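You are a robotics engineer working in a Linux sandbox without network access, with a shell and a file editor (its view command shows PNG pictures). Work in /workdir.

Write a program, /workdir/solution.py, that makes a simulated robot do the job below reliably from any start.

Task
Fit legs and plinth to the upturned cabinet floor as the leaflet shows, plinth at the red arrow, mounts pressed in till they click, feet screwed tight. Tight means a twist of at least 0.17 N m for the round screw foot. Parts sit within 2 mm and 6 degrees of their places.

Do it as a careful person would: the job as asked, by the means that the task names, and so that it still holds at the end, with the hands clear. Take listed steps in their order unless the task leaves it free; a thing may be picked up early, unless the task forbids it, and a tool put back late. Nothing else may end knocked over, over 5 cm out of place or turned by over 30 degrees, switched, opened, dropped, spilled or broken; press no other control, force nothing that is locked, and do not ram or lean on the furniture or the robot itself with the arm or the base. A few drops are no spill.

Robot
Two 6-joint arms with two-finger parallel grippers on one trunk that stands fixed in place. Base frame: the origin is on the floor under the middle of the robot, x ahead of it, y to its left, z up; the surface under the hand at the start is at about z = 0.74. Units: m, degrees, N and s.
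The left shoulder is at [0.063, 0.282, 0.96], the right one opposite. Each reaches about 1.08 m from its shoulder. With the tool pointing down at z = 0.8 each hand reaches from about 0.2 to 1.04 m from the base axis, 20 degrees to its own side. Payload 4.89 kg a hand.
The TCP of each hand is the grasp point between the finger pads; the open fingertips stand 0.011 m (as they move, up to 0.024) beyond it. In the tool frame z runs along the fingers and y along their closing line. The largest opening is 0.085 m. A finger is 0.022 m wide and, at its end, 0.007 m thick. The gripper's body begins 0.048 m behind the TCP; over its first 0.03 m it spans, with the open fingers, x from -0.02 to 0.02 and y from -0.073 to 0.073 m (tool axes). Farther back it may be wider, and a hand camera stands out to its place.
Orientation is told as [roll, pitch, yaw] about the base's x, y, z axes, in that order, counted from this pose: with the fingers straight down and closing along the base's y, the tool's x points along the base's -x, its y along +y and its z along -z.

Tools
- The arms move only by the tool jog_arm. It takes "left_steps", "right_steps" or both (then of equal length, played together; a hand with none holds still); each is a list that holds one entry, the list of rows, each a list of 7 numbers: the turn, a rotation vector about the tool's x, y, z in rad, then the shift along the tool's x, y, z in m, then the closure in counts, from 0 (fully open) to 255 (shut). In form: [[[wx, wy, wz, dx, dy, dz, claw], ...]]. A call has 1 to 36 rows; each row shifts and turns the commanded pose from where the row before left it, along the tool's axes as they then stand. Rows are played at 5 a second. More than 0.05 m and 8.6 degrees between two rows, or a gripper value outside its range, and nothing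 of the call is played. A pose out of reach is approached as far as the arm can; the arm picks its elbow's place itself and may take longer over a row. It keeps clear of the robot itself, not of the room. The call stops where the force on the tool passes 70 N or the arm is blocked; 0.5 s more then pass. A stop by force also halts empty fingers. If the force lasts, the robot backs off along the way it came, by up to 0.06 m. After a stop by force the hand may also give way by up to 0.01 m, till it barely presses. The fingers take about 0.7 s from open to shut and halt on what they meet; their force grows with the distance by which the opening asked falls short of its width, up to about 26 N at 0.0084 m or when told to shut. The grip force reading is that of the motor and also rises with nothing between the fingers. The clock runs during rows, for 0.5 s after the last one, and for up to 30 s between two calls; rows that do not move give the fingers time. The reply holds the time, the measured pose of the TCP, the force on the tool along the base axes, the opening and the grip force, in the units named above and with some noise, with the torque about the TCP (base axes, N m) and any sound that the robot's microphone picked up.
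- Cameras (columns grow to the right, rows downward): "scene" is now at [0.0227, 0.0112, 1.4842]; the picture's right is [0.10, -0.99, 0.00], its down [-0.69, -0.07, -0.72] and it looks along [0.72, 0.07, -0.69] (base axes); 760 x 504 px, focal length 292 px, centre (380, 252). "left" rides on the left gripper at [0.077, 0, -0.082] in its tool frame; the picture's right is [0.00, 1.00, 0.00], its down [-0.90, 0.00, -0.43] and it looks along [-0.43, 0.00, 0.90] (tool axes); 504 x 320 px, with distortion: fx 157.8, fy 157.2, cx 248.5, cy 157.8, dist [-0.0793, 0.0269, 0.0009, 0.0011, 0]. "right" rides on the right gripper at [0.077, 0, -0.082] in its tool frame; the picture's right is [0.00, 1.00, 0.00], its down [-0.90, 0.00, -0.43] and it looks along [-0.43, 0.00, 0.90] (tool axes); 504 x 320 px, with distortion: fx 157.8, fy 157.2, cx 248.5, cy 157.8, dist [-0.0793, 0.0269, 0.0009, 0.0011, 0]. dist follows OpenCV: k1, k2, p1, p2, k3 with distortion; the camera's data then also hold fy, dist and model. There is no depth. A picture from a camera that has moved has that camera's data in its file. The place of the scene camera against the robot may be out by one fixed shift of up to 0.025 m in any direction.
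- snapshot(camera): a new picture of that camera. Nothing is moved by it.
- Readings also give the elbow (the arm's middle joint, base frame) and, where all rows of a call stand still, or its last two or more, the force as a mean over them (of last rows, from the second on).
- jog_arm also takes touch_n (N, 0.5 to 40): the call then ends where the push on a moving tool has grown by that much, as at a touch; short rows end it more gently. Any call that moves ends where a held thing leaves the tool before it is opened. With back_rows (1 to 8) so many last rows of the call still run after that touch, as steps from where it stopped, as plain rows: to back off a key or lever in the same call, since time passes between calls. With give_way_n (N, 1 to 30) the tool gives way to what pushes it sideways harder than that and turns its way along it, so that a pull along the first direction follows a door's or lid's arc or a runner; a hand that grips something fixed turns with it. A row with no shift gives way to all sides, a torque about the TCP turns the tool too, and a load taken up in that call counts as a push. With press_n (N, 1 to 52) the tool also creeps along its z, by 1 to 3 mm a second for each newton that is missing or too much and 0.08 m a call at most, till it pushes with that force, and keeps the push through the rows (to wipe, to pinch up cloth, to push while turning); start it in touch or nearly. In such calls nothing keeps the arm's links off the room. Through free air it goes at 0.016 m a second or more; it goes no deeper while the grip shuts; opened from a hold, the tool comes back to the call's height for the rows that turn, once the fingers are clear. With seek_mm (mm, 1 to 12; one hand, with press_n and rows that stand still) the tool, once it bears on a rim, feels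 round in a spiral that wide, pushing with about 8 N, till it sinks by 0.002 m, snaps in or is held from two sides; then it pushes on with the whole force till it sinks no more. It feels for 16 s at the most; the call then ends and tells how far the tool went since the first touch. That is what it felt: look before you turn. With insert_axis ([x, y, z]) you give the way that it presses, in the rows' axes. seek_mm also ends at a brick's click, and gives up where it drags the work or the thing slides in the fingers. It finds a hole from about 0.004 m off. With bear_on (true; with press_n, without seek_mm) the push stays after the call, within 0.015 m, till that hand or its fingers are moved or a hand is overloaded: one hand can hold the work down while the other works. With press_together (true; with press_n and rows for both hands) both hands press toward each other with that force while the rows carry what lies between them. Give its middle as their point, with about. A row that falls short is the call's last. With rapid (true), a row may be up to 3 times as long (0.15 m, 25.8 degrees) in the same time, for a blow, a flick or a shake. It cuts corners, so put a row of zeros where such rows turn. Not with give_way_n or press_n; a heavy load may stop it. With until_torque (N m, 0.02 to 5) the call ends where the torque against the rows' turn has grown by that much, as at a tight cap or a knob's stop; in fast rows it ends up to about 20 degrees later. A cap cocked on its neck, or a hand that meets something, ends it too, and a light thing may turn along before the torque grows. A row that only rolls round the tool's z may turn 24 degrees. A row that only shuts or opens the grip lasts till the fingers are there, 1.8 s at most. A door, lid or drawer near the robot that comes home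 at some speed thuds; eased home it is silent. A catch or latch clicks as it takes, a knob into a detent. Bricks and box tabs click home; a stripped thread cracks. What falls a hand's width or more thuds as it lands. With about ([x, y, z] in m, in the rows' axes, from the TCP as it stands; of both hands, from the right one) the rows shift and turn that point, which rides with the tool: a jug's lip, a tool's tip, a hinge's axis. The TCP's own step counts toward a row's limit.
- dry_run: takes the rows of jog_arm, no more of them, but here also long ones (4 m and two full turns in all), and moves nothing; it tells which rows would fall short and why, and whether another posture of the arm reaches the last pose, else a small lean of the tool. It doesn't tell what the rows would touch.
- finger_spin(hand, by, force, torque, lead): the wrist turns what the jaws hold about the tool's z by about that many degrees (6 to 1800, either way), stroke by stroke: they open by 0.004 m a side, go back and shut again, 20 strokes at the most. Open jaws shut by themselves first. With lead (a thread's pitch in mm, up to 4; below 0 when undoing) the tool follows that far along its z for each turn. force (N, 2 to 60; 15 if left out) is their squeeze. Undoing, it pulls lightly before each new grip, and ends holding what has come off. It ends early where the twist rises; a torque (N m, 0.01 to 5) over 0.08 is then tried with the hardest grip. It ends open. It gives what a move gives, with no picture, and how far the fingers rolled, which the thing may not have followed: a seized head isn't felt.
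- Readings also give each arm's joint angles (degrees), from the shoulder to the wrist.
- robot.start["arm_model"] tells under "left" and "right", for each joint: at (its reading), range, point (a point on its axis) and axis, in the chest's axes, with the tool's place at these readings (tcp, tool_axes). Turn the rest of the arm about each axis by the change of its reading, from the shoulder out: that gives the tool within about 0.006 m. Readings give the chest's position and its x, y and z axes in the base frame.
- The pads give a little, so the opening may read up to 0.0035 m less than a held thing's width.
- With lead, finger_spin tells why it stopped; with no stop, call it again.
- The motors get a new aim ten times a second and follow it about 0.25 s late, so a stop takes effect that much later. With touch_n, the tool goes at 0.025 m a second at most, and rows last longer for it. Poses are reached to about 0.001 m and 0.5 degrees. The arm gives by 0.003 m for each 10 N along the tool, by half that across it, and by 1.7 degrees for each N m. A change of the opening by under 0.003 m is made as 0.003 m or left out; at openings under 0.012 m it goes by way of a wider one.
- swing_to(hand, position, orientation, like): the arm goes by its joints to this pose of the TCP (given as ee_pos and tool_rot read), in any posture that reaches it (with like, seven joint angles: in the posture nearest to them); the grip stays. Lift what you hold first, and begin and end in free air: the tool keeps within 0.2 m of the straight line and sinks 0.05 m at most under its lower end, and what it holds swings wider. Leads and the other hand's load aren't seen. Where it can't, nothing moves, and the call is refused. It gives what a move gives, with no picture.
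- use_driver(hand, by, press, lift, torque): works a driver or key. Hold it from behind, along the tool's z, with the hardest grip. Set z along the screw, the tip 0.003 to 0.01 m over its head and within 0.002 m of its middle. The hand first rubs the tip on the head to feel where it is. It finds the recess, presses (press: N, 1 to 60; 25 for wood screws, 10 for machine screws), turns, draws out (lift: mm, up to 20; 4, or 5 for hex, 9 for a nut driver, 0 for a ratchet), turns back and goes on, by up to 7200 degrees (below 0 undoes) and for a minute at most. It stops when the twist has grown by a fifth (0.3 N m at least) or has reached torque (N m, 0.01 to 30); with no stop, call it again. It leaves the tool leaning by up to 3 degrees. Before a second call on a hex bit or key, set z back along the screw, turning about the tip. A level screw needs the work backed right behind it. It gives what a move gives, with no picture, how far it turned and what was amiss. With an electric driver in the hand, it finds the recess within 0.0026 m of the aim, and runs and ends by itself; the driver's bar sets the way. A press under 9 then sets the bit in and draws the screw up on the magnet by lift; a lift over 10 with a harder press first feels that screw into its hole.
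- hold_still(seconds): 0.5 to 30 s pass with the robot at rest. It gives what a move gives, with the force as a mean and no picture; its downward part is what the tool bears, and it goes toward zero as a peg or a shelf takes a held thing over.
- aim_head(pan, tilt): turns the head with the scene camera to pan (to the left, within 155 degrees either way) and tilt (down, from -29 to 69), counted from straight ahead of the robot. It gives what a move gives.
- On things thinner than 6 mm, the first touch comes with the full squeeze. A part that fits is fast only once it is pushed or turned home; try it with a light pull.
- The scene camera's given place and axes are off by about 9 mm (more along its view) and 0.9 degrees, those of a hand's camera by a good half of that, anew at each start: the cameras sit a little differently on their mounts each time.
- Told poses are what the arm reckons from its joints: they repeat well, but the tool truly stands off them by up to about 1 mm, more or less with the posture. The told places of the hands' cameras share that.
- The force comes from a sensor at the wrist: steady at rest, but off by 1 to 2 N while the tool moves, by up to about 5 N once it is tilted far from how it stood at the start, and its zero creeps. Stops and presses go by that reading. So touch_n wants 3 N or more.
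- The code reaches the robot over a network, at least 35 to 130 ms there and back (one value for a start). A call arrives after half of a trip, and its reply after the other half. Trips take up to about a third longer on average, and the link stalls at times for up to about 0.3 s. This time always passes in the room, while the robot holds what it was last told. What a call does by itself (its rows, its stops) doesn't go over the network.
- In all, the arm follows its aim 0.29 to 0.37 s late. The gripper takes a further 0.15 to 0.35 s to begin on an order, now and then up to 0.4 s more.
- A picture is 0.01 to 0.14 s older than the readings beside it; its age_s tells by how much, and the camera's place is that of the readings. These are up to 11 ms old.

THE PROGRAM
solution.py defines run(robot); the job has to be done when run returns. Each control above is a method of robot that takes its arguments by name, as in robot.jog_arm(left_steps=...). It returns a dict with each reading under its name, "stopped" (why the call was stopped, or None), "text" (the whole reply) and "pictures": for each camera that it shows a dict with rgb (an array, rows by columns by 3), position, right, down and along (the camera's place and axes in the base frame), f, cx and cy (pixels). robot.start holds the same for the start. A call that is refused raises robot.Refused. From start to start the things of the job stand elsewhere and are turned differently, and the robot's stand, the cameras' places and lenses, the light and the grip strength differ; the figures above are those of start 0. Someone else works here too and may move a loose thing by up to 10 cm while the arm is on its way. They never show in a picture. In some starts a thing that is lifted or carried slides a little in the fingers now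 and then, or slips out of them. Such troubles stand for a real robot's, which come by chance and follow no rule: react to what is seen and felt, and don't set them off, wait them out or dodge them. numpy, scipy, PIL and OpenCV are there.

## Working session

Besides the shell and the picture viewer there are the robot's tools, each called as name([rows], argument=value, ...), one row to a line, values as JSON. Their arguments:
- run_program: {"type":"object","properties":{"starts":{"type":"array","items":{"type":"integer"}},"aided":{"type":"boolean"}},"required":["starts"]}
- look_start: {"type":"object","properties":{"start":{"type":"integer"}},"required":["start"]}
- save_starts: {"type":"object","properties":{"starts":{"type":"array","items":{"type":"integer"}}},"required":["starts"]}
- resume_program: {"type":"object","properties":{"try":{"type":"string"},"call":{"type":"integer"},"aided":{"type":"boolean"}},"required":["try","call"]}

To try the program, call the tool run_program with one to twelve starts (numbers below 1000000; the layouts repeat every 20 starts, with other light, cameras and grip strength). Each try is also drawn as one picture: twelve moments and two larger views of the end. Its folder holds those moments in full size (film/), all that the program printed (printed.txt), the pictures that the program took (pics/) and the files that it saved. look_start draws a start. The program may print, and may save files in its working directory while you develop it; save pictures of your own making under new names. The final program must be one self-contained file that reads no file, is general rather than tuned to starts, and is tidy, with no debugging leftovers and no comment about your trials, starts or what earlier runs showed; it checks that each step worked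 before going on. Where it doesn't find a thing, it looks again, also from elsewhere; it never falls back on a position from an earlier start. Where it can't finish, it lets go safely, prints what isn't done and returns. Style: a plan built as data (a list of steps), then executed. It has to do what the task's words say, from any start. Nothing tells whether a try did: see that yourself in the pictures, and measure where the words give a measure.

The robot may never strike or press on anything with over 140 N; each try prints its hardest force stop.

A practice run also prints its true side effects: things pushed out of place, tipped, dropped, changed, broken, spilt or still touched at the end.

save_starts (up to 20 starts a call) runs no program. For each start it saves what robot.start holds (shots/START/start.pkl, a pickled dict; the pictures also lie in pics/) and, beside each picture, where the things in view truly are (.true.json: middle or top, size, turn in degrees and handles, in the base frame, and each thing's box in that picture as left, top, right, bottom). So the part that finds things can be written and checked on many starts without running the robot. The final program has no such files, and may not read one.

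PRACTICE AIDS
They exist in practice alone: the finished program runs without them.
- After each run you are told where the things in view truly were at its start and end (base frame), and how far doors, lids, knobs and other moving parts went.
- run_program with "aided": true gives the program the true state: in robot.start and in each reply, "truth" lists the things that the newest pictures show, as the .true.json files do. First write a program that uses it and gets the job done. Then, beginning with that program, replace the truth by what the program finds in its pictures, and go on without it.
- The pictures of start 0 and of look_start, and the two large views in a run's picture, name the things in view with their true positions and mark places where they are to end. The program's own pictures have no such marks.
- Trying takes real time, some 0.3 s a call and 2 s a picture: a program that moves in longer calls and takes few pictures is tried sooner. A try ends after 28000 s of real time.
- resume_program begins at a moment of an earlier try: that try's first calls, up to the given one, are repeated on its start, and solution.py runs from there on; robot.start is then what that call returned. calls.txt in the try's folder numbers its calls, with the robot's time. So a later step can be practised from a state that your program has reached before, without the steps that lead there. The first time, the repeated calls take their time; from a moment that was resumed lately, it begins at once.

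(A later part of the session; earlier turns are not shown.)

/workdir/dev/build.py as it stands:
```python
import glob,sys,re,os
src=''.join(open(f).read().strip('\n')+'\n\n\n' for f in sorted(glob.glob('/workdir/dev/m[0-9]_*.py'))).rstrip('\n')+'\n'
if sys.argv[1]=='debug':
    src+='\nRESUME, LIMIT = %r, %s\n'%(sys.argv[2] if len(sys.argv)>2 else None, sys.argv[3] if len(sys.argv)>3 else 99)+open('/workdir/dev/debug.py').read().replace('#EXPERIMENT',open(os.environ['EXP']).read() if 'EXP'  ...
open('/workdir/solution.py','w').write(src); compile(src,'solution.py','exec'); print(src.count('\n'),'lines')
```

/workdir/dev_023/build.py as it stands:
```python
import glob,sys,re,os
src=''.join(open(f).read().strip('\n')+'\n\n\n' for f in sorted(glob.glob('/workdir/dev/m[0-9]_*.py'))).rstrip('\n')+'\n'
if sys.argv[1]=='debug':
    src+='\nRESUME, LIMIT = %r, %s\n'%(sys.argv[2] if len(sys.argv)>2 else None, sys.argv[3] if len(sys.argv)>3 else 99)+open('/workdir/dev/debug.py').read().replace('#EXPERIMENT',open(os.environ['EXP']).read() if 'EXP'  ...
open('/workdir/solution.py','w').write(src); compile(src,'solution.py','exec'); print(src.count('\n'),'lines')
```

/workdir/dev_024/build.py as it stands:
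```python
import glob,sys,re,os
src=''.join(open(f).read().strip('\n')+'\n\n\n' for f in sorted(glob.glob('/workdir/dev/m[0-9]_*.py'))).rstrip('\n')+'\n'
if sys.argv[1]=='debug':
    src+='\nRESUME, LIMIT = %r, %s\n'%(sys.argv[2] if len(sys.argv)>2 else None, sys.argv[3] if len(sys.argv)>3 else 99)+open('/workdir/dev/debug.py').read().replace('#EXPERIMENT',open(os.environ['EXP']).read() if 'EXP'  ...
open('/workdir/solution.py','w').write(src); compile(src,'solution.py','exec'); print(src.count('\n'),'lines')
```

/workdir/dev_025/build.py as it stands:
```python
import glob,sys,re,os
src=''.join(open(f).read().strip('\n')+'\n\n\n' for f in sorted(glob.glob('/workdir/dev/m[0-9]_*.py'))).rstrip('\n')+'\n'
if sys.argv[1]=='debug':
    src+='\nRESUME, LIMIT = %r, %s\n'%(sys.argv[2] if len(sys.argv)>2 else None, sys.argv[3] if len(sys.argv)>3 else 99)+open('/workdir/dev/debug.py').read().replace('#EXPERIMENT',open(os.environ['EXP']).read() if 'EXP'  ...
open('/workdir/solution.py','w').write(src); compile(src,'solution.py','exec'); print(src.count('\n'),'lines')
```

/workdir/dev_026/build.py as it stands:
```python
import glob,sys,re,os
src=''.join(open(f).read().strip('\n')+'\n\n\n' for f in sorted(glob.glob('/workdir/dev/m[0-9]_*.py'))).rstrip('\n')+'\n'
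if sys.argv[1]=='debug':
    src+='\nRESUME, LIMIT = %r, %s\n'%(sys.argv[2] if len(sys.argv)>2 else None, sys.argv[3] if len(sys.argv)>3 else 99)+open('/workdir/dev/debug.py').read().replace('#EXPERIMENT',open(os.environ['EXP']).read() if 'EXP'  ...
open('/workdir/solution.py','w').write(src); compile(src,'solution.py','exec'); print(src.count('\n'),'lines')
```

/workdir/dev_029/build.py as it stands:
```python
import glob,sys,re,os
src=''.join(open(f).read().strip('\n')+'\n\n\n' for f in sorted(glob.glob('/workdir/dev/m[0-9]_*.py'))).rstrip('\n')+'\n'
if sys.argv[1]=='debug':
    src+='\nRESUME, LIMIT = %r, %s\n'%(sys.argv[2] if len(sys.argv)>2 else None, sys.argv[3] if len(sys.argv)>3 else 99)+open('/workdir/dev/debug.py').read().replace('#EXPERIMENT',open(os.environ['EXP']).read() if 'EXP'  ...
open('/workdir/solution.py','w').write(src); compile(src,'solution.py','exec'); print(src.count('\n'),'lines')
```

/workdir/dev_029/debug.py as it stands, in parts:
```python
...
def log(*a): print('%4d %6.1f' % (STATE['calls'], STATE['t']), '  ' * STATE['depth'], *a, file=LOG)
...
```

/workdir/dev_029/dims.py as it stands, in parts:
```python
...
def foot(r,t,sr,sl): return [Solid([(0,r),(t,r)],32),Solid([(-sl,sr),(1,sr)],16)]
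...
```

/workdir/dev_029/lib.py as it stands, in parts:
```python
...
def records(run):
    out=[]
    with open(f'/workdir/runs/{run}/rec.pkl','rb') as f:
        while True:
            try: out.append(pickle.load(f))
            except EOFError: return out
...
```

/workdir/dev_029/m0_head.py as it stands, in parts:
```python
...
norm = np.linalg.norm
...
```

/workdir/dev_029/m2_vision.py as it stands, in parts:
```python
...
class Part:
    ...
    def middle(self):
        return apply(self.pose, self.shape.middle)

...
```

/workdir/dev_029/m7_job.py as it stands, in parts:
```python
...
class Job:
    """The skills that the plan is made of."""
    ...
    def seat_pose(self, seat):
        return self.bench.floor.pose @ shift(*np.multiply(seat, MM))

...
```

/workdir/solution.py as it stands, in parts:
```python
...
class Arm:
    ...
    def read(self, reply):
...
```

View /tmp/v.png

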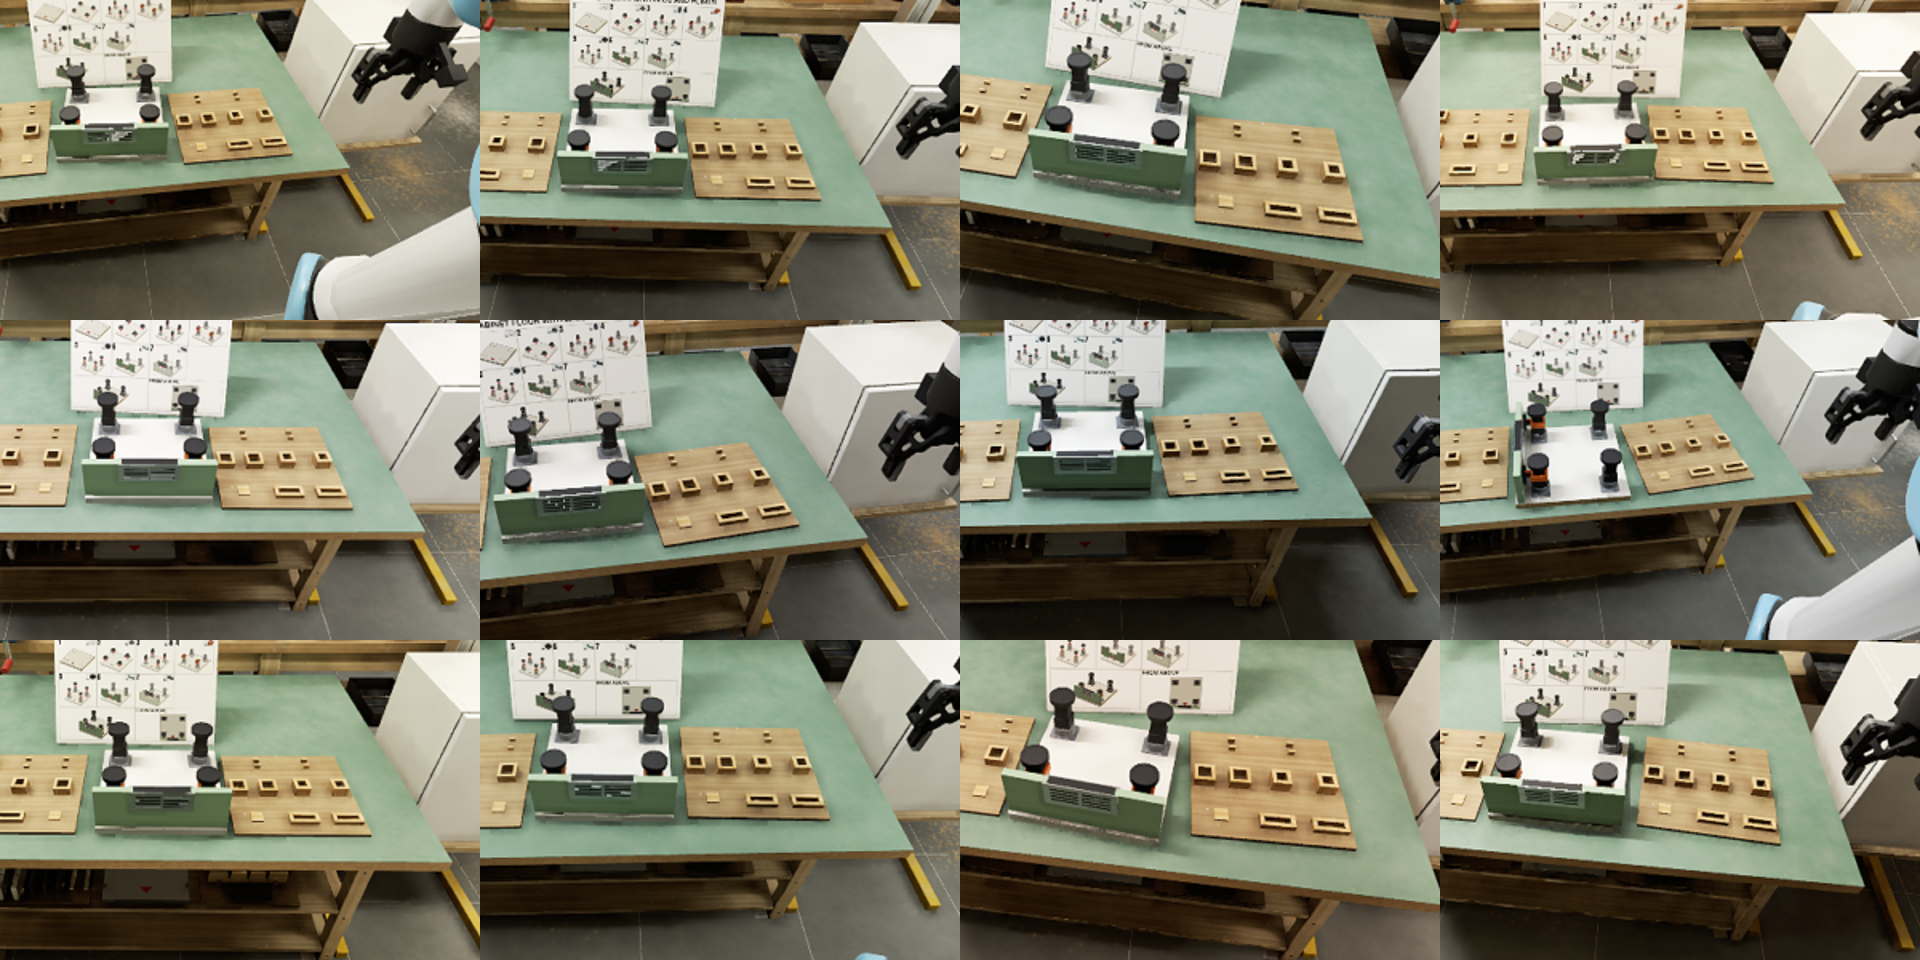

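```bash
cd /workdir; sed -n '859,953p' runs/029_start413/calls.txt | awk '{printf "%s %s %s; ",$1,$2,substr($4,1,1)}'; echo; echo; sed -n '1040,1079p;1097,1119p;1170,1188p;1400,1451p;1469,1487p;1505,1527p' runs/029_start412/calls.txt | awk '{printf "%s %s %s; ",$1,$2,substr($4,1,1)}'; echo; grep -l "pop" runs/*/log.txt | head -20
```

```text
859 1440.6 s; 860 1442.5 j; 861 1444.4 j; 862 1445.6 h; 863 1445.7 s; 864 1447.2 j; 865 1448.2 j; 866 1449.1 j; 867 1450.1 j; 868 1453.0 j; 869 1455.1 j; 870 1459.7 j; 871 1461.0 j; 872 1462.0 j; 873 1465.1 j; 874 1466.2 h; 875 1467.4 h; 876 1469.0 j; 877 1475.2 j; 878 1476.3 h; 879 1476.4 s; 880 1479.0 j; 881 1480.1 h; 882 1480.2 s; 883 1482.2 j; 884 1483.3 h; 885 1483.4 s; 886 1486.3 j; 887 1487.4 h; 888 1487.5 s; 889 1490.5 j; 890 1491.7 h; 891 1491.8 s; 892 1494.0 j; 893 1497.6 j; 894 1504.4 j; 895 1505.3 j; 896 1506.4 h; 897 1506.5 s; 898 1509.2 j; 899 1515.2 j; 900 1516.3 h; 901 1516.5 s; 902 1517.9 j; 903 1518.8 j; 904 1519.8 j; 905 1520.8 j; 906 1524.0 j; 907 1526.0 j; 908 1530.6 j; 909 1532.4 j; 910 1536.9 j; 911 1539.0 j; 912 1543.5 j; 913 1545.1 j; 914 1549.7 j; 915 1551.7 j; 916 1556.3 j; 917 1557.6 j; 918 1562.2 j; 919 1564.2 j; 920 1568.8 j; 921 1570.1 j; 922 1574.7 j; 923 1576.8 j; 924 1581.3 j; 925 1582.7 j; 926 1587.3 j; 927 1589.3 j; 928 1590.3 j; 929 1598.4 j; 930 1599.5 h; 931 1600.5 j; 932 1601.6 h; 933 1602.5 j; 934 1603.6 h; 935 1604.6 j; 936 1605.7 h; 937 1606.8 j; 938 1608.0 h; 939 1608.9 j; 940 1610.0 h; 941 1611.0 j; 942 1612.1 h; 943 1613.0 j; 944 1614.4 h; 945 1615.7 j; 946 1616.8 h; 947 1617.8 j; 948 1621.0 j; 949 1624.4 j; 950 1627.8 j; 951 1630.2 j; 952 1631.3 h; 953 1631.4 s; 

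1040 1815.8 j; 1041 1819.3 j; 1042 1821.3 j; 1043 1824.8 j; 1044 1826.5 j; 1045 1830.1 j; 1046 1832.2 j; 1047 1836.0 j; 1048 1837.4 j; 1049 1841.0 j; 1050 1842.9 j; 1051 1846.4 j; 1052 1848.3 j; 1053 1851.9 j; 1054 1854.0 j; 1055 1857.6 j; 1056 1859.3 j; 1057 1862.9 j; 1058 1865.0 j; 1059 1867.2 j; 1060 1872.2 j; 1061 1874.1 j; 1062 1877.7 j; 1063 1879.8 j; 1064 1884.0 j; 1065 1885.2 h; 1066 1886.1 j; 1067 1887.3 h; 1068 1888.2 j; 1069 1889.4 h; 1070 1890.7 j; 1071 1891.9 h; 1072 1892.8 j; 1073 1895.9 j; 1074 1897.0 h; 1075 1898.2 h; 1076 1899.5 j; 1077 1901.0 j; 1078 1902.2 h; 1079 1902.3 s; 1097 1926.5 s; 1098 1927.5 j; 1099 1928.4 j; 1100 1929.3 j; 1101 1930.3 j; 1102 1933.4 j; 1103 1935.5 j; 1104 1936.8 j; 1105 1937.9 h; 1106 1938.8 j; 1107 1940.0 h; 1108 1940.9 j; 1109 1942.0 h; 1110 1943.4 j; 1111 1944.5 h; 1112 1945.4 j; 1113 1948.6 j; 1114 1950.3 j; 1115 1954.3 j; 1116 1955.4 h; 1117 1958.5 j; 1118 1959.7 h; 1119 1959.8 s; 1170 2040.2 s; 1171 2041.6 j; 1172 2042.5 j; 1173 2043.5 j; 1174 2044.4 j; 1175 2047.5 j; 1176 2049.7 j; 1177 2053.9 j; 1178 2055.0 h; 1179 2056.4 j; 1180 2057.5 h; 1181 2058.4 j; 1182 2061.4 j; 1183 2062.5 h; 1184 2063.7 h; 1185 2065.2 j; 1186 2066.7 j; 1187 2067.9 h; 1188 2068.0 s; 1400 2421.2 h; 1401 2422.1 j; 1402 2423.2 h; 1403 2424.2 j; 1404 2425.3 h; 1405 2426.3 j; 1406 2427.5 h; 1407 2428.4 j; 1408 2429.5 h; 1409 2430.7 j; 1410 2431.8 h; 1411 2432.7 j; 1412 2433.9 h; 1413 2434.8 j; 1414 2436.0 h; 1415 2436.9 j; 1416 2438.1 h; 1417 2439.0 j; 1418 2440.1 h; 1419 2441.1 j; 1420 2442.2 h; 1421 2443.1 j; 1422 2444.6 j; 1423 2447.7 j; 1424 2449.8 j; 1425 2453.2 j; 1426 2454.5 j; 1427 2457.0 j; 1428 2459.2 j; 1429 2462.5 j; 1430 2464.4 j; 1431 2467.0 j; 1432 2469.1 j; 1433 2470.8 j; 1434 2473.8 j; 1435 2475.2 j; 1436 2477.7 j; 1437 2479.8 j; 1438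 2487.2 j; 1439 2488.3 h; 1440 2489.2 j; 1441 2490.3 h; 1442 2491.9 j; 1443 2493.0 h; 1444 2493.9 j; 1445 2497.1 j; 1446 2498.2 h; 1447 2499.4 h; 1448 2500.9 j; 1449 2503.7 j; 1450 2504.8 h; 1451 2504.9 s; 1469 2527.2 s; 1470 2528.2 j; 1471 2529.1 j; 1472 2530.0 j; 1473 2531.0 j; 1474 2533.9 j; 1475 2535.9 j; 1476 2537.6 j; 1477 2538.8 h; 1478 2540.1 j; 1479 2541.2 h; 1480 2542.2 j; 1481 2545.3 j; 1482 2546.4 h; 1483 2547.5 h; 1484 2548.9 j; 1485 2550.4 j; 1486 2551.5 h; 1487 2551.7 s; 1505 2573.2 s; 1506 2574.2 j; 1507 2575.2 j; 1508 2576.1 j; 1509 2577.0 j; 1510 2579.9 j; 1511 2582.1 j; 1512 2583.2 j; 1513 2584.4 h; 1514 2585.3 j; 1515 2586.5 h; 1516 2587.4 j; 1517 2588.6 h; 1518 2589.9 j; 1519 2591.0 h; 1520 2591.9 j; 1521 2595.1 j; 1522 2596.2 j; 1523 2600.5 j; 1524 2604.9 j; 1525 2606.0 h; 1526 2607.1 h; 1527 2607.3 s; 
runs/014_start112/log.txt
runs/014_start118/log.txt
runs/018_start122/log.txt
runs/018_start129/log.txt
runs/019_start130/log.txt
runs/019_start134/log.txt
runs/023_start142/log.txt
runs/023_start157/log.txt
runs/024_start200/log.txt
runs/024_start203/log.txt
runs/025_start230/log.txt
```

```bash
cd /workdir; for f in runs/02[345]_*/log.txt; do grep -H -E "stroke .*lean (1[5-9]|[2-9][0-9]) +[-0-9]|does not come tight" $f | sed -E 's/runs\///; s/\/log.txt//; s/ +/ /g; s/\[ /[/g; s/gap [0-9.]+ //' | cut -c1-230; done | head -70
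```

```text
023_start142:1213 2093.8 !! screw the foot does not come tight
023_start152:1732 2868.4 stroke right span 110 free -40 turned 77 F0 [1.8 -0.8 2.6] F [-0.6 2.8 -1.9] T [0.26 -0.21 0.31] twist 0.30 lean 22 0.08 0.06 0.19 0.23 0.25 0.25 0.26 0.27 0.29 0.29 0.30
023_start152:1942 3285.5 stroke left span 80 free 290 turned 80 F0 [-1.3 -3.2 4.6] F [3.1 2.8 12.8] T [0.54 -0.1 0.06] twist 0.05 lean 22 0.07 0.11 0.16 0.14 0.12 0.16 0.15 0.07 0.12 0.14 0.13 0.13 0.12 0.14
023_start152:1968 3338.9 stroke left span 80 free -30 turned 80 F0 [-1.3 -1.6 2.3] F [2.7 0.1 4.4] T [0.59 -0.1 0.34] twist 0.33 lean 22 0.06 0.25 0.25 0.29 0.33
024_start200:1133 2035.8 stroke right span 100 free -50 turned 68 F0 [-0.3 -1. 2.6] F [-2.8 -3.4 6.3] T [0.26 -0.21 0.31] twist 0.32 lean 15 0.06 0.20 0.17 0.21 0.20 0.21 0.25 0.26 0.28 0.29 0.28 0.32
024_start203:1630 2799.9 stroke right span 120 free 1330 turned 141 F0 [1.1 2.4 2.4] F [4.2 4.1 -1.4] T [-0.15 -0.44 -0.04] twist -0.07 lean 30 -0.03 -0.09 -0.03 -0.06 -0.00 -0.04 -0.06 -0.01 -0.06 -0.06 -0.04 -0.05 -0.05 -0.06
024_start203:1666 2855.7 stroke right span 120 free 1069 turned 132 F0 [1.4 2.4 5.5] F [0.9 2.2 1. ] T [-0.19 -0.24 0. ] twist -0.01 lean 30 -0.18 -0.14 -0.10 -0.08 -0.11 -0.09 -0.10 -0.04 -0.02 -0.04 -0.04 -0.04 -0.02 -0.06
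024_start203:1735 3006.1 stroke right span 120 free -23 turned 98 F0 [1.5 2.6 5.7] F [0.9 2.9 -2.3] T [-0.08 0. 0.34] twist 0.33 lean 30 -0.16 -0.13 0.00 -0.01 0.07 -0.01 -0.03 0.01 0.05 0.05 0.12 0.07 0.16 0.14 0.05 0.33
024_start203:2107 3705.6 stroke left span 100 free 450 turned 100 F0 [-1.7 0.4 5.2] F [2.6 0.9 1.5] T [0.28 -0.65 0.2 ] twist 0.19 lean 30 -0.01 0.04 0.06 0.07 0.13 0.08 0.12 0.12 0.12 0.13 0.12 0.09 0.16 0.12
024_start203:2147 3785.2 stroke left span 100 free -50 turned 58 F0 [-2.2 0.6 3.2] F [-2.3 -0.5 3. ] T [0.1 -0.09 0.33] twist 0.34 lean 30 -0.01 0.21 0.24 0.20 0.24 0.25 0.29 0.30 0.30 0.34
024_start208:1189 2012.9 stroke left span 170 free 2050 turned 183 F0 [1.5 0.1 1.4] F [-0.9 -1. 4.1] T [-0.2 -0.3 0.12] twist 0.12 lean 15 0.04 0.08 0.11 0.09 0.10 0.10 0.09 0.09 0.10 0.09 0.09 0.11 0.09 0.12
024_start208:1229 2089.7 stroke left span 170 free 1527 turned 189 F0 [1.6 0.2 3.6] F [2.8 -2.1 4.3] T [-0.24 -0.5 0.09] twist 0.08 lean 15 0.04 0.08 0.09 0.11 0.10 0.11 0.06 0.09 0.13 0.10 0.12 0.12 0.10 0.12
024_start208:1265 2152.3 stroke left span 170 free 1168 turned 184 F0 [1.2 0.3 3.7] F [-0.1 -0.2 4.6] T [-0.11 -0.37 0.09] twist 0.09 lean 15 0.03 0.08 0.08 0.08 0.10 0.10 0.10 0.10 0.10 0.11 0.11 0.13 0.11 0.10
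024_start208:1309 2247.1 stroke left span 170 free 474 turned 188 F0 [0.7 0.1 0.6] F [0.4 -2.4 3.1] T [-0.35 -0.41 0.14] twist 0.14 lean 15 0.02 0.10 0.10 0.10 0.14 0.09 0.12 0.11 0.11 0.12 0.11 0.09 0.13 0.13
024_start208:1345 2318.1 stroke left span 170 free -54 turned 62 F0 [0.9 -0.4 3.5] F [1.5 2.1 4.1] T [0.29 0.16 0.31] twist 0.30 lean 15 0.02 0.07 0.15 0.19 0.19 0.22 0.26 0.25 0.27 0.29 0.26 0.30
024_start219:1487 2594.0 stroke left span 100 free -50 turned 63 F0 [-0.3 -0.2 2.2] F [0.1 3.3 0.7] T [0.31 0.01 0.31] twist 0.30 lean 22 -0.02 0.06 0.15 0.19 0.18 0.21 0.26 0.24 0.25 0.28 0.30
024_start219:1692 3009.0 stroke right span 90 free -20 turned 95 F0 [-1.2 -1.4 2.8] F [-2.7 -1.3 3.7] T [-0.06 -0.38 0.31] twist 0.32 lean 22 -0.03 -0.02 0.05 0.11 0.11 0.12 0.16 0.16 0.19 0.22 0.22 0.28 0.32
025_start230:1125 1916.9 stroke right span 120 free 10 turned 123 F0 [-0.5 -0.8 2.8] F [-2.3 -1.4 6.4] T [-0.05 -0.13 0.32] twist 0.32 lean 15 -0.00 0.13 0.15 0.19 0.24 0.24 0.26 0.27 0.30 0.30 0.32
025_start230:1277 2252.2 stroke left span 150 free -50 turned 65 F0 [-0.8 -0.5 -2.6] F [-3.8 2.9 4.1] T [0.15 -0.23 0.31] twist 0.31 lean 15 -0.03 -0.07 0.08 0.10 0.08 0.17 0.19 0.21 0.23 0.22 0.26 0.27 0.31
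```

```bash
cd /workdir; cat > dev/x_tight.py <<'E'
def _foot_truth(job, arm, foot):
    job.robot.snapshot(camera=arm.side)
    T = [t for t in STATE['truth'] if t['name'].endswith('foot') and norm(np.array(t['centre'])[:2] - foot.middle[:2]) < .02]
    return T and (T[0]['centre'], T[0].get('yaw'), T[0].get('tilt'))
_screw1 = Job.screw
def screw(self, step, foot, seat):
    def once(tag):
        log(tag, 'height %.1f' % ((foot.pose - self.seat_pose(seat))[2, 3] * 1e3))
        try: _screw1(self, step, foot, seat)
        finally:
            arm = min(self.arms, key=lambda a: norm(a.pose[:3, 3] - foot.middle))
            log(tag, 'END height %.1f' % ((foot.pose - self.seat_pose(seat))[2, 3] * 1e3), 'last twists', ' '.join('%.2f' % t for t in STATE.get('tw', [])[-6:]), 'truth', _foot_truth(self, arm, foot))
    once('SCREW1')
    if foot.middle[0] > .93:
        try: once('AGAIN')
        except Trouble: pass
Job.screw = screw
E
EXP=dev/x_tight.py python3 dev/build.py debug
```

```text
2277 lines
```

run_program(starts=[412,319,323], aided=true)

```text
start 412: the program ran to its end; ended at 3495 s after 2087 calls; force stops 0; side effects: none; picture: runs/030_start412/film.png
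truly, at the start (base frame, m): upturned cabinet floor middle [0.882, -0.033, 0.75], turned -90.0 degrees; square black leg middle [0.913, 0.203, 0.789], turned -1.0 degrees; square black leg middle [0.911, -0.23, 0.79], turned -165.0 degrees; square black leg middle [1.106, 0.339, 0.757], turned 160.0 degrees; square black leg middle [0.842, -0.256, 0.79], turned -10.0 degrees; orange plinth catch middle [0.736, 0.191, 0.757], turned 78.0 degrees; orange plinth catch middle [0.775, -0.245, 0.757], turned -90.0 degrees; green plinth middle [0.977, -0.335, 0.798], turned -90.0 degrees; silver plinth vent middle [0.973, 0.25, 0.774], turned -90.0 degrees; grey leg mount middle [0.727, 0.384, 0.762], turned -121.0 degrees; grey leg mount middle [0.729, 0.272, 0.762], turned 111.0 degrees; grey leg mount middle [0.777, -0.345, 0.768], turned -90.0 degrees; grey leg mount middle [0.814, -0.458, 0.768], turned 31.0 degrees; round screw foot middle [0.932, 0.361, 0.767], turned 70.0 degrees; round screw foot middle [0.84, 0.32, 0.767], turned -2.0 degrees; round screw foot middle [0.885, -0.331, 0.767], turned 75.0 degrees
truly, at the end (base frame, m): upturned cabinet floor middle [0.882, -0.033, 0.75], turned -90.0 degrees; square black leg middle [0.974, 0.064, 0.808], turned 179.0 degrees; square black leg middle [0.803, -0.131, 0.808], turned 180.0 degrees; square black leg middle [0.973, -0.132, 0.808], turned 177.0 degrees; square black leg middle [0.805, 0.065, 0.808], turned 0.0 degrees; orange plinth catch middle [0.795, 0.065, 0.818], turned -90.0 degrees; orange plinth catch middle [0.794, -0.131, 0.818], turned -90.0 degrees; green plinth middle [0.761, -0.034, 0.809], turned -91.0 degrees; silver plinth vent middle [0.756, -0.033, 0.833], turned -90.0 degrees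; grey leg mount middle [0.804, 0.065, 0.768], turned -90.0 degrees; grey leg mount middle [0.974, 0.064, 0.768], turned -90.0 degrees; grey leg mount middle [0.803, -0.131, 0.768], turned -91.0 degrees; grey leg mount middle [0.973, -0.132, 0.768], turned 89.0 degrees; round screw foot middle [0.805, 0.065, 0.843], turned -141.0 degrees; round screw foot middle [0.974, 0.064, 0.843], turned -46.0 degrees; round screw foot middle [0.973, -0.132, 0.843], turned 61.0 degrees
mount fitted
mount fitted
mount fitted
mount fitted
leg fitted
leg fitted
setback: the leg has to be taken another way
leg fitted
leg fitted
catch fitted
catch fitted
foot fitted
foot fitted
setback: the foot does not come tight
setback: the foot does not come tight
setback: the foot does not come tight
foot fitted
setback: the foot does not come tight
setback: the foot does not come tight
setback: the foot does not come tight
setback: the foot does not come tight
setback: the foot does not come tight
setback: the foot does not come tight
setback: the foot does not come tight
foot fitted
plinth fitted
vent fitted

start 319: the program ran to its end; ended at 4559 s after 2681 calls; force stops 0; side effects: none; picture: runs/030_start319/film.png
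truly, at the start (base frame, m): upturned cabinet floor middle [0.881, 0.025, 0.75], turned -92.0 degrees; square black leg middle [0.875, 0.244, 0.79], turned -90.0 degrees; square black leg middle [0.875, -0.165, 0.79], turned -90.0 degrees; square black leg middle [0.938, 0.404, 0.789], turned -112.0 degrees; square black leg middle [0.923, -0.239, 0.789], turned 40.0 degrees; orange plinth catch middle [0.775, 0.25, 0.757], turned -90.0 degrees; orange plinth catch middle [0.775, -0.195, 0.757], turned -90.0 degrees; green plinth middle [0.977, -0.285, 0.798], turned -90.0 degrees; silver plinth vent middle [1.005, 0.296, 0.774], turned 154.0 degrees; grey leg mount middle [0.72, 0.488, 0.758], turned 31.0 degrees; grey leg mount middle [0.728, 0.332, 0.763], turned -109.0 degrees; grey leg mount middle [0.777, -0.295, 0.768], turned -90.0 degrees; grey leg mount middle [0.712, -0.399, 0.763], turned -88.0 degrees; round screw foot middle [1.078, 0.445, 0.758], turned -7.0 degrees; round screw foot middle [0.831, 0.477, 0.767], turned -69.0 degrees; round screw foot middle [0.847, -0.308, 0.767], turned 160.0 degrees
truly, at the end (base frame, m): upturned cabinet floor middle [0.88, 0.024, 0.75], turned -92.0 degrees; square black leg middle [0.976, 0.119, 0.808], turned -3.0 degrees; square black leg middle [0.799, -0.071, 0.808], turned -92.0 degrees; square black leg middle [0.806, 0.124, 0.808], turned -92.0 degrees; square black leg middle [0.969, -0.077, 0.808], turned -4.0 degrees; orange plinth catch middle [0.796, 0.125, 0.818], turned -92.0 degrees; orange plinth catch middle [0.79, -0.071, 0.818], turned -92.0 degrees; green plinth middle [0.713, 0.04, 0.765], turned -96.0 degrees; silver plinth vent middle [0.794, 0.308, 0.77], turned 39.0 degrees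; grey leg mount middle [0.806, 0.124, 0.768], turned 88.0 degrees; grey leg mount middle [0.976, 0.118, 0.768], turned 88.0 degrees; grey leg mount middle [0.969, -0.077, 0.768], turned -92.0 degrees; grey leg mount middle [0.799, -0.071, 0.768], turned 88.0 degrees; round screw foot middle [0.969, -0.077, 0.843], turned 172.0 degrees; round screw foot middle [0.976, 0.119, 0.843], turned -40.0 degrees; round screw foot middle [0.799, -0.071, 0.843], turned -3.0 degrees
mount fitted
setback: the mount has to be taken another way
mount fitted
mount fitted
mount fitted
leg fitted
leg fitted
setback: the leg has to be taken another way
leg fitted
leg fitted
catch fitted
catch fitted
foot fitted
foot fitted
foot fitted
foot fitted
plinth fitted
setback: the arm did not get to its place
setback: the vent does not go in
setback: the vent does not go in
setback: the vent does not go in
setback: the vent does not go in
setback: the vent does not go in
setback: the vent does not go in
setback: the vent does not go in
setback: the vent does not go in
setback: the vent does not go in
setback: the vent does not go in
setback: the vent does not go in
setback: the vent does not go in
setback: the vent does not go in
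stopped: too many setbacks; not fitted: 1 x vent

start 323: the program ran to its end; ended at 2774 s after 1658 calls; force stops 0; side effects: none; picture: runs/030_start323/film.png
truly, at the start (base frame, m): upturned cabinet floor middle [0.876, -0.03, 0.75], turned -89.0 degrees; square black leg middle [0.872, 0.191, 0.79], turned -85.0 degrees; square black leg middle [0.866, -0.217, 0.79], turned -91.0 degrees; square black leg middle [1.069, 0.418, 0.757], turned 2.0 degrees; square black leg middle [0.902, -0.273, 0.79], turned 63.0 degrees; orange plinth catch middle [0.737, 0.198, 0.757], turned 166.0 degrees; orange plinth catch middle [0.766, -0.245, 0.757], turned -91.0 degrees; green plinth middle [0.966, -0.34, 0.798], turned -91.0 degrees; silver plinth vent middle [1.001, 0.276, 0.774], turned 31.0 degrees; grey leg mount middle [0.758, 0.377, 0.768], turned -85.0 degrees; grey leg mount middle [0.766, 0.286, 0.768], turned -85.0 degrees; grey leg mount middle [0.813, -0.327, 0.767], turned -90.0 degrees; grey leg mount middle [0.702, -0.46, 0.763], turned 89.0 degrees; round screw foot middle [0.84, 0.41, 0.767], turned -86.0 degrees; round screw foot middle [0.858, 0.262, 0.767], turned 57.0 degrees; round screw foot middle [0.898, -0.383, 0.767], turned 56.0 degrees
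truly, at the end (base frame, m): upturned cabinet floor middle [0.875, -0.03, 0.75], turned -89.0 degrees; square black leg middle [0.966, 0.069, 0.808], turned -91.0 degrees; square black leg middle [0.797, 0.067, 0.808], turned -90.0 degrees; square black leg middle [0.968, -0.127, 0.808], turned 179.0 degrees; square black leg middle [0.798, -0.129, 0.808], turned 89.0 degrees; orange plinth catch middle [0.786, 0.066, 0.818], turned -89.0 degrees; orange plinth catch middle [0.788, -0.129, 0.818], turned -90.0 degrees; green plinth middle [0.754, -0.032, 0.809], turned -90.0 degrees; silver plinth vent middle [0.749, -0.032, 0.833], turned -90.0 degrees; grey leg mount middle [0.798, -0.129, 0.768], turned -89.0 degrees; grey leg mount middle [0.796, 0.067, 0.768], turned -89.0 degrees; grey leg mount middle [0.968, -0.127, 0.768], turned 90.0 degrees; grey leg mount middle [0.966, 0.069, 0.768], turned 91.0 degrees; round screw foot middle [0.797, 0.067, 0.843], turned 123.0 degrees; round screw foot middle [0.966, 0.069, 0.843], turned 63.0 degrees; round screw foot middle [0.968, -0.127, 0.843], turned 128.0 degrees
mount fitted
mount fitted
setback: the mount slipped out of the fingers
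mount fitted
mount fitted
leg fitted
leg fitted
leg fitted
leg fitted
catch fitted
catch fitted
foot fitted
foot fitted
foot fitted
setback: the foot has to be taken another way
foot fitted
plinth fitted
vent fitted
```

```bash
cd /workdir; cp dev_029/solution_final_029.py solution.py; md5sum solution.py runs/029_start404/solution.py; echo; for r in 412 319 323; do echo == $r; grep -E "(SCREW1|AGAIN) END|!! " runs/030_start$r/log.txt | sed -E 's/ +/ /g' | cut -c1-170 | head -40; done
```

```text
be0a0534837811c851b0310b4b24de08  solution.py
be0a0534837811c851b0310b4b24de08  runs/029_start404/solution.py

== 412
 428 736.8 !! carry the leg has to be taken another way
 856 1483.2 SCREW1 END height 0.0 last twists 0.24 0.25 0.28 0.30 0.30 -0.00 truth []
 958 1689.2 SCREW1 END height 0.0 last twists 0.24 0.26 0.27 0.31 0.31 0.03 truth ([0.805, 0.065, 0.843], -143.0, 0)
1117 2033.4 !! screw the foot does not come tight
1118 2033.4 SCREW1 END height -0.0 last twists 0.23 0.26 0.29 0.31 0.31 0.09 truth ([0.973, -0.132, 0.843], 75.0, 0)
1158 2086.7 !! screw the foot does not come tight
1159 2086.7 SCREW1 END height -0.1 last twists 0.11 0.17 0.31 0.31 0.12 truth ([0.973, -0.132, 0.843], 70.0, 0)
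1199 2139.8 !! screw the foot does not come tight
1200 2139.8 SCREW1 END height -0.1 last twists 0.07 0.12 0.34 0.34 0.13 truth ([0.973, -0.132, 0.843], 68.0, 0)
1243 2194.8 SCREW1 END height 0.0 last twists 0.13 0.11 0.29 0.40 0.40 0.09 truth ([0.973, -0.132, 0.843], 63.0, 0)
1264 2220.4 AGAIN END height 0.0 last twists 0.09 0.21 0.35 0.35 0.10 truth ([0.973, -0.132, 0.843], 61.0, 0)
1334 2331.3 !! screw the foot does not come tight
1335 2331.3 SCREW1 END height 11.6 last twists 0.27 0.30 0.34 0.34 0.28 truth ([0.975, 0.065, 0.855], -121.0, 0)
1373 2383.2 !! screw the foot does not come tight
1374 2383.2 SCREW1 END height 11.2 last twists 0.27 0.31 0.31 0.30 truth ([0.975, 0.064, 0.855], 177.0, 0)
1410 2432.2 !! screw the foot does not come tight
1411 2432.2 SCREW1 END height 10.9 last twists 0.31 0.31 0.33 truth ([0.974, 0.064, 0.854], 107.0, 0)
1590 2773.1 !! screw the foot does not come tight
1591 2773.1 SCREW1 END height 0.0 last twists 0.31 0.31 0.27 truth ([0.974, 0.064, 0.844], -31.0, 0)
1629 2822.6 !! screw the foot does not come tight
1630 2822.6 SCREW1 END height -0.0 last twists 0.26 0.32 0.32 0.24 truth ([0.974, 0.064, 0.843], -35.0, 0)
1670 2873.7 !! screw the foot does not come tight
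1671 2873.7 SCREW1 END height -0.0 last twists 0.21 0.25 0.42 0.42 0.21 truth ([0.974, 0.064, 0.843], -39.0, 0)
1711 2924.0 !! screw the foot does not come tight
1712 2924.0 SCREW1 END height -0.1 last twists 0.24 0.25 0.39 0.39 0.24 truth ([0.974, 0.064, 0.843], -41.0, 0)
1753 2975.0 SCREW1 END height 0.0 last twists 0.23 0.30 0.52 0.52 0.21 truth ([0.974, 0.064, 0.843], -44.0, 0)
1774 3000.3 AGAIN END height 0.0 last twists 0.20 0.26 0.47 0.47 0.20 truth ([0.974, 0.064, 0.843], -46.0, 0)
== 319
 171 285.3 !! carry the mount has to be taken another way
 536 909.0 !! carry the leg has to be taken another way
 871 1472.2 SCREW1 END height 0.0 last twists 0.25 0.28 0.29 0.31 0.31 0.03 truth ([0.801, -0.071, 0.843], -4.0, 0)
 983 1681.1 SCREW1 END height 0.0 last twists 0.27 0.29 0.29 0.30 0.30 -0.01 truth []
1220 2095.6 SCREW1 END height 0.0 last twists 0.29 0.30 0.30 0.35 0.35 0.01 truth ([0.975, 0.121, 0.843], -37.0, 0)
1243 2123.5 AGAIN END height 0.0 last twists 0.05 0.05 0.22 0.60 0.60 0.03 truth ([0.975, 0.12, 0.843], -40.0, 0)
1484 2585.9 SCREW1 END height 0.0 last twists 0.12 0.22 0.29 0.33 0.33 0.09 truth ([0.969, -0.077, 0.843], 178.0, 0)
1507 2614.1 AGAIN END height 0.0 last twists 0.03 0.05 0.28 0.33 0.33 0.06 truth ([0.969, -0.077, 0.843], 172.0, 0)
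1669 2862.9 !! insert the arm did not get to its place
1719 2949.2 !! insert the vent does not go in
1767 3033.8 !! insert the vent does not go in
1899 3267.2 !! insert the vent does not go in
1945 3347.4 !! insert the vent does not go in
1998 3434.4 !! insert the vent does not go in
2100 3601.9 !! insert the vent does not go in
2151 3686.0 !! insert the vent does not go in
2204 3771.3 !! insert the vent does not go in
2342 4012.9 !! insert the vent does not go in
2390 4098.1 !! insert the vent does not go in
2436 4183.7 !! insert the vent does not go in
2616 4444.4 !! insert the vent does not go in
2671 4536.8 !! insert the vent does not go in
== 323
 222 340.2 !! travel the mount slipped out of the fingers
 896 1430.1 SCREW1 END height 0.0 last twists 0.27 0.29 0.29 0.30 0.30 0.01 truth []
1003 1636.0 SCREW1 END height 0.0 last twists 0.26 0.27 0.28 0.31 0.31 0.02 truth ([0.797, 0.067, 0.843], 123.0, 0)
1194 1998.0 SCREW1 END height 0.0 last twists 0.25 0.27 0.29 0.32 0.32 0.03 truth ([0.969, -0.127, 0.843], 130.0, 0)
1215 2023.7 AGAIN END height 0.0 last twists -0.00 0.08 0.31 0.31 0.03 truth ([0.969, -0.127, 0.843], 128.0, 0)
1257 2102.2 !! carry the foot has to be taken another way
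1488 2525.5 SCREW1 END height 0.0 last twists 0.28 0.21 0.27 0.33 0.33 0.06 truth ([0.966, 0.069, 0.843], 68.0, 0)
1511 2554.2 AGAIN END height 0.0 last twists 0.07 0.16 0.26 0.42 0.42 0.07 truth ([0.966, 0.069, 0.843], 63.0, 0)
```

```bash
cd /workdir; awk '/FIT vent/{f=1} f' runs/030_start319/log.txt | sed -E 's/ +/ /g; s/\[ /[/g' | cut -c1-260 | head -42
```

```text
1585 2729.5 FIT vent 1 setbacks 0
1585 2729.5 choose left [1005.4 296.4 755.9] [1.2 0.1 154.1] 0.34 (0, -126, 54)
1596 2748.0 inspect 0.46 [1005.8 297.5 754.6] [-0.2 0.2 154.1] moved 1.5 err [0.7 1.5 -0.4] tilt 0.2/0 yaw 154/154.0
1596 2748.0 grasp [-2.1 0. 38. ] [0. -15. 0.] tool [1003.7 298.4 792.5] [0.2 -15.2 -26. ] gap 33
1603 2756.7 take, last match 0.51 err [0.9 1.6 -0.6] tilt 0.1/0 yaw 154/154.0
1610 2766.0 took [1.1 0.4 0.1] [0. -0. 0.1] F [-0.5 0.2 0.2] T [-0.02 -0.03 0.04] gap 21.8 want 21.8
1612 2769.6 load vent 1.70
1626 2790.7 gauge 0.45 [-1.4 0.6 -1. ] [0.1 0.2 0. ] bias [-1.6 0.8 1.4] gap 21.8 z 941 err [-0.2 -0. 0.4] tilt 51.4/52 yaw 12/12.0
1632 2802.2 seat 0.75 floor [1.9 2.6 0. ] -0.3 host [-2.1 -0. 0. ] 0.0 tool left [755.2 27.3 953. ] [0.1 -15.5 87.5] err [-0.3 0.7 2.2] tilt 0.3/0 yaw -93/-92.0
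1637 2810.9 push [-0. -0. -64.1] 4 short 50.9 F [-0.4 0.6 1.4] T [0.14 0.03 0. ] gap 21.8 [0.1 -1. 44.8] [0.1 0.5 0.1]
1638 2813.4 push [-0. -0. -57.2] 12 short 53.5 F [0.3 0.4 1.5] T [0.14 0.13 0. ] gap 21.8 [0.4 -0.9 41.2] [0.3 1.3 0. ]
1639 2815.7 push [-0. -0. -53.6] 12 short 51.2 F [0.7 -0.4 -0.6] T [0.16 0.14 0.03] gap 21.8 [-0. -0.8 38.8] [0.2 0.9 -0. ]
1640 2817.6 push [0. 0. 29.2] 14 short 0.0 F [1. -1.1 -1.5] T [0.19 0.15 0.03] gap 21.8 [0.2 -0.4 68.3] [0.2 0.4 -0. ]
1645 2823.4 push [-0. -0. -64.5] 4 short 62.1 F [1.1 -0.5 0.6] T [-0.08 0.13 0.04] gap 21.8 [0.7 0.8 55.6] [-0.3 -0.3 0. ]
1646 2824.7 push [0. 0. 12.4] 14 short 0.0 F [0.5 -0.1 -1. ] T [0.06 0.09 0. ] gap 21.8 [-0.3 0.7 68.1] [-0.2 -0.1 -0. ]
1651 2832.8 push [-0. -0. -64.6] 4 short 46.2 F [0.9 0.4 0.4] T [0.12 0.14 0.01] gap 21.8 [0.2 -0.8 39.6] [-0.1 0.1 0.1]
1652 2835.0 push [-0. -0. -52.] 12 short 50.0 F [0.7 0.4 -0.3] T [0.03 0.14 0. ] gap 21.8 [0.6 -0.8 37.6] [0.1 0.6 -0. ]
1653 2837.1 push [-0. -0. -50.] 12 short 49.1 F [0.3 -0.5 0.4] T [0.19 0.02 -0.01] gap 21.8 [0.3 -0.8 36.7] [0.1 0.7 0.1]
1654 2839.2 push [0. 0. 31.3] 14 short 0.0 F [0.4 -0.3 -1. ] T [0.08 0.05 -0.02] gap 21.8 [0.3 -0.9 67.7] [-0.3 -0.4 0. ]
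1659 2847.7 push [-0. -0. -65.1] 4 short 41.2 F [0. -2. -1.2] T [0.04 0.07 0.03] gap 21.8 [4. -0.4 34.1] [0.2 -0.4 0.1]
1660 2850.3 push [-0. -0. -46.5] 12 short 40.9 F [-0.4 -0.2 1.2] T [-0.25 0.08 0.03] gap 21.8 [4. 0.4 28.5] [0.1 -0.8 0.1]
1661 2852.4 push [-0. -0. -40.9] 12 short 40.3 F [0. 0.1 1. ] T [-0.27 0.1 -0.07] gap 21.8 [3.7 -0. 27.9] [0.2 -0.5 0.1]
1662 2854.9 push [0. 0. 40.1] 14 short 0.0 F [0. -1.1 -4.4] T [0.18 0.02 -0.01] gap 21.8 [3.6 -0.1 67.7] [0.2 -0.1 0.1]
1667 2860.3 push [-0. -0. -64.6] 4 short 62.6 F [0.4 0.1 -2.2] T [-0.14 0.1 0.06] gap 21.8 [-2.1 -1. 56. ] [-0. 0. -0.4]
1668 2861.7 push [0. 0. 12.] 14 short 0.0 F [-0.8 -0.9 -1.6] T [0.18 0.01 -0.06] gap 21.8 [-2.2 -1.1 68.3] [-0.1 0.3 -0.4]
1669 2862.9 !! insert the arm did not get to its place
1669 2862.9 RECOVER
1690 2891.2 follow True 5 0.84 [-1.8 -1.9 0. ] [0. 0. 0.3]
1690 2891.2 FIT vent 1 setbacks 1
1706 2917.1 gauge 0.40 [-0.1 0.1 -1. ] [0.1 -7.3 0.2] bias [-2. 0.9 0.2] gap 21.8 z 939 err [-0.3 -0.3 0.4] tilt 60.2/61 yaw 7/7.0
1712 2928.9 seat 0.06 floor [0.7 -0.4 0. ] 0.0 host [0. 0. 0.] -0.0 tool left [756.5 29.3 953.5] [0. -7.9 88.1] err [-1.2 1.3 2.4] tilt 0.1/0 yaw -92/-92.0
1718 2945.3 push [-0. -0. -64.9] 4 short 0.0 F [0. 0.7 -1.6] T [-0.04 0.01 -0.01] gap 21.8 [0.3 0.2 -7.7] [0.1 0. -0. ]
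1719 2949.2 push [0. 0. 75.7] 14 short 0.0 F [0.3 0.4 -1.6] T [0. 0.04 -0.02] gap 21.8 [1.3 0.4 67.5] [0.1 0. -0. ]
1719 2949.2 !! insert the vent does not go in
1719 2949.2 RECOVER
1739 2976.4 follow True 5 0.79 [-0.7 0.4 0. ] [0. 0. -0.1]
1739 2976.4 FIT vent 1 setbacks 2
1754 3002.0 gauge 0.43 [-0.4 0.6 0.5] [0. -0.1 -0.2] bias [-1.6 0. 0.7] gap 21.8 z 942 err [-1.2 -1.2 0.8] tilt 40.4/41 yaw 5/5.0
1761 3014.5 seat 0.09 floor [0.7 -0.2 -0. ] 0.1 host [0. 0. 0.] -0.0 tool left [757.4 27.6 952.1] [0.3 -7.8 87.8] err [-0.9 1.1 1.5] tilt 0.1/0 yaw -92/-92.0
1766 3029.9 push [-0. -0. -65.] 4 short 0.0 F [-0.1 -1.2 -0.4] T [0.21 -0.02 -0.01] gap 21.8 [0.5 0.1 -8.5] [0.4 -0. -0. ]
1767 3033.8 push [0. 0. 76.5] 14 short 0.0 F [0.2 0.2 -1.9] T [0.02 0.03 -0.01] gap 21.8 [-0.4 -0. 67.8] [0.4 -0. -0. ]
1767 3033.8 !! insert the vent does not go in
```

```bash
cd /workdir; cat > /tmp/a.py <<'E'
from lib import *
for r in records('030_start319'):
    if 1560<r['call']<1770:
        print(r['call'],r['kind'],[(t['centre'],t.get('tilt')) for t in r['truth'] if t['name']=='green plinth'])
E
dev/py /tmp/a.py; cmp solution.py runs/029_start415/solution.py && echo "solution.py is the file of run 029"; grep -c -i -E "debug|truth|pickle|RESUME|open\(" solution.py; python3 -c "import ast;ast.parse(open('solution.py').read());print('parses')"
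```

```text
1585 true [([0.759, 0.028, 0.809], 0)]
1596 inspect [([0.759, 0.028, 0.809], 0)]
1626 gauge [([0.759, 0.028, 0.809], 0)]
1632 seat [([0.759, 0.028, 0.809], 0)]
1706 gauge [([0.713, 0.04, 0.765], 106)]
1712 seat [([0.713, 0.04, 0.765], 106)]
1754 gauge [([0.713, 0.04, 0.765], 106)]
1761 seat [([0.713, 0.04, 0.765], 106)]
solution.py is the file of run 029
0
parses
```

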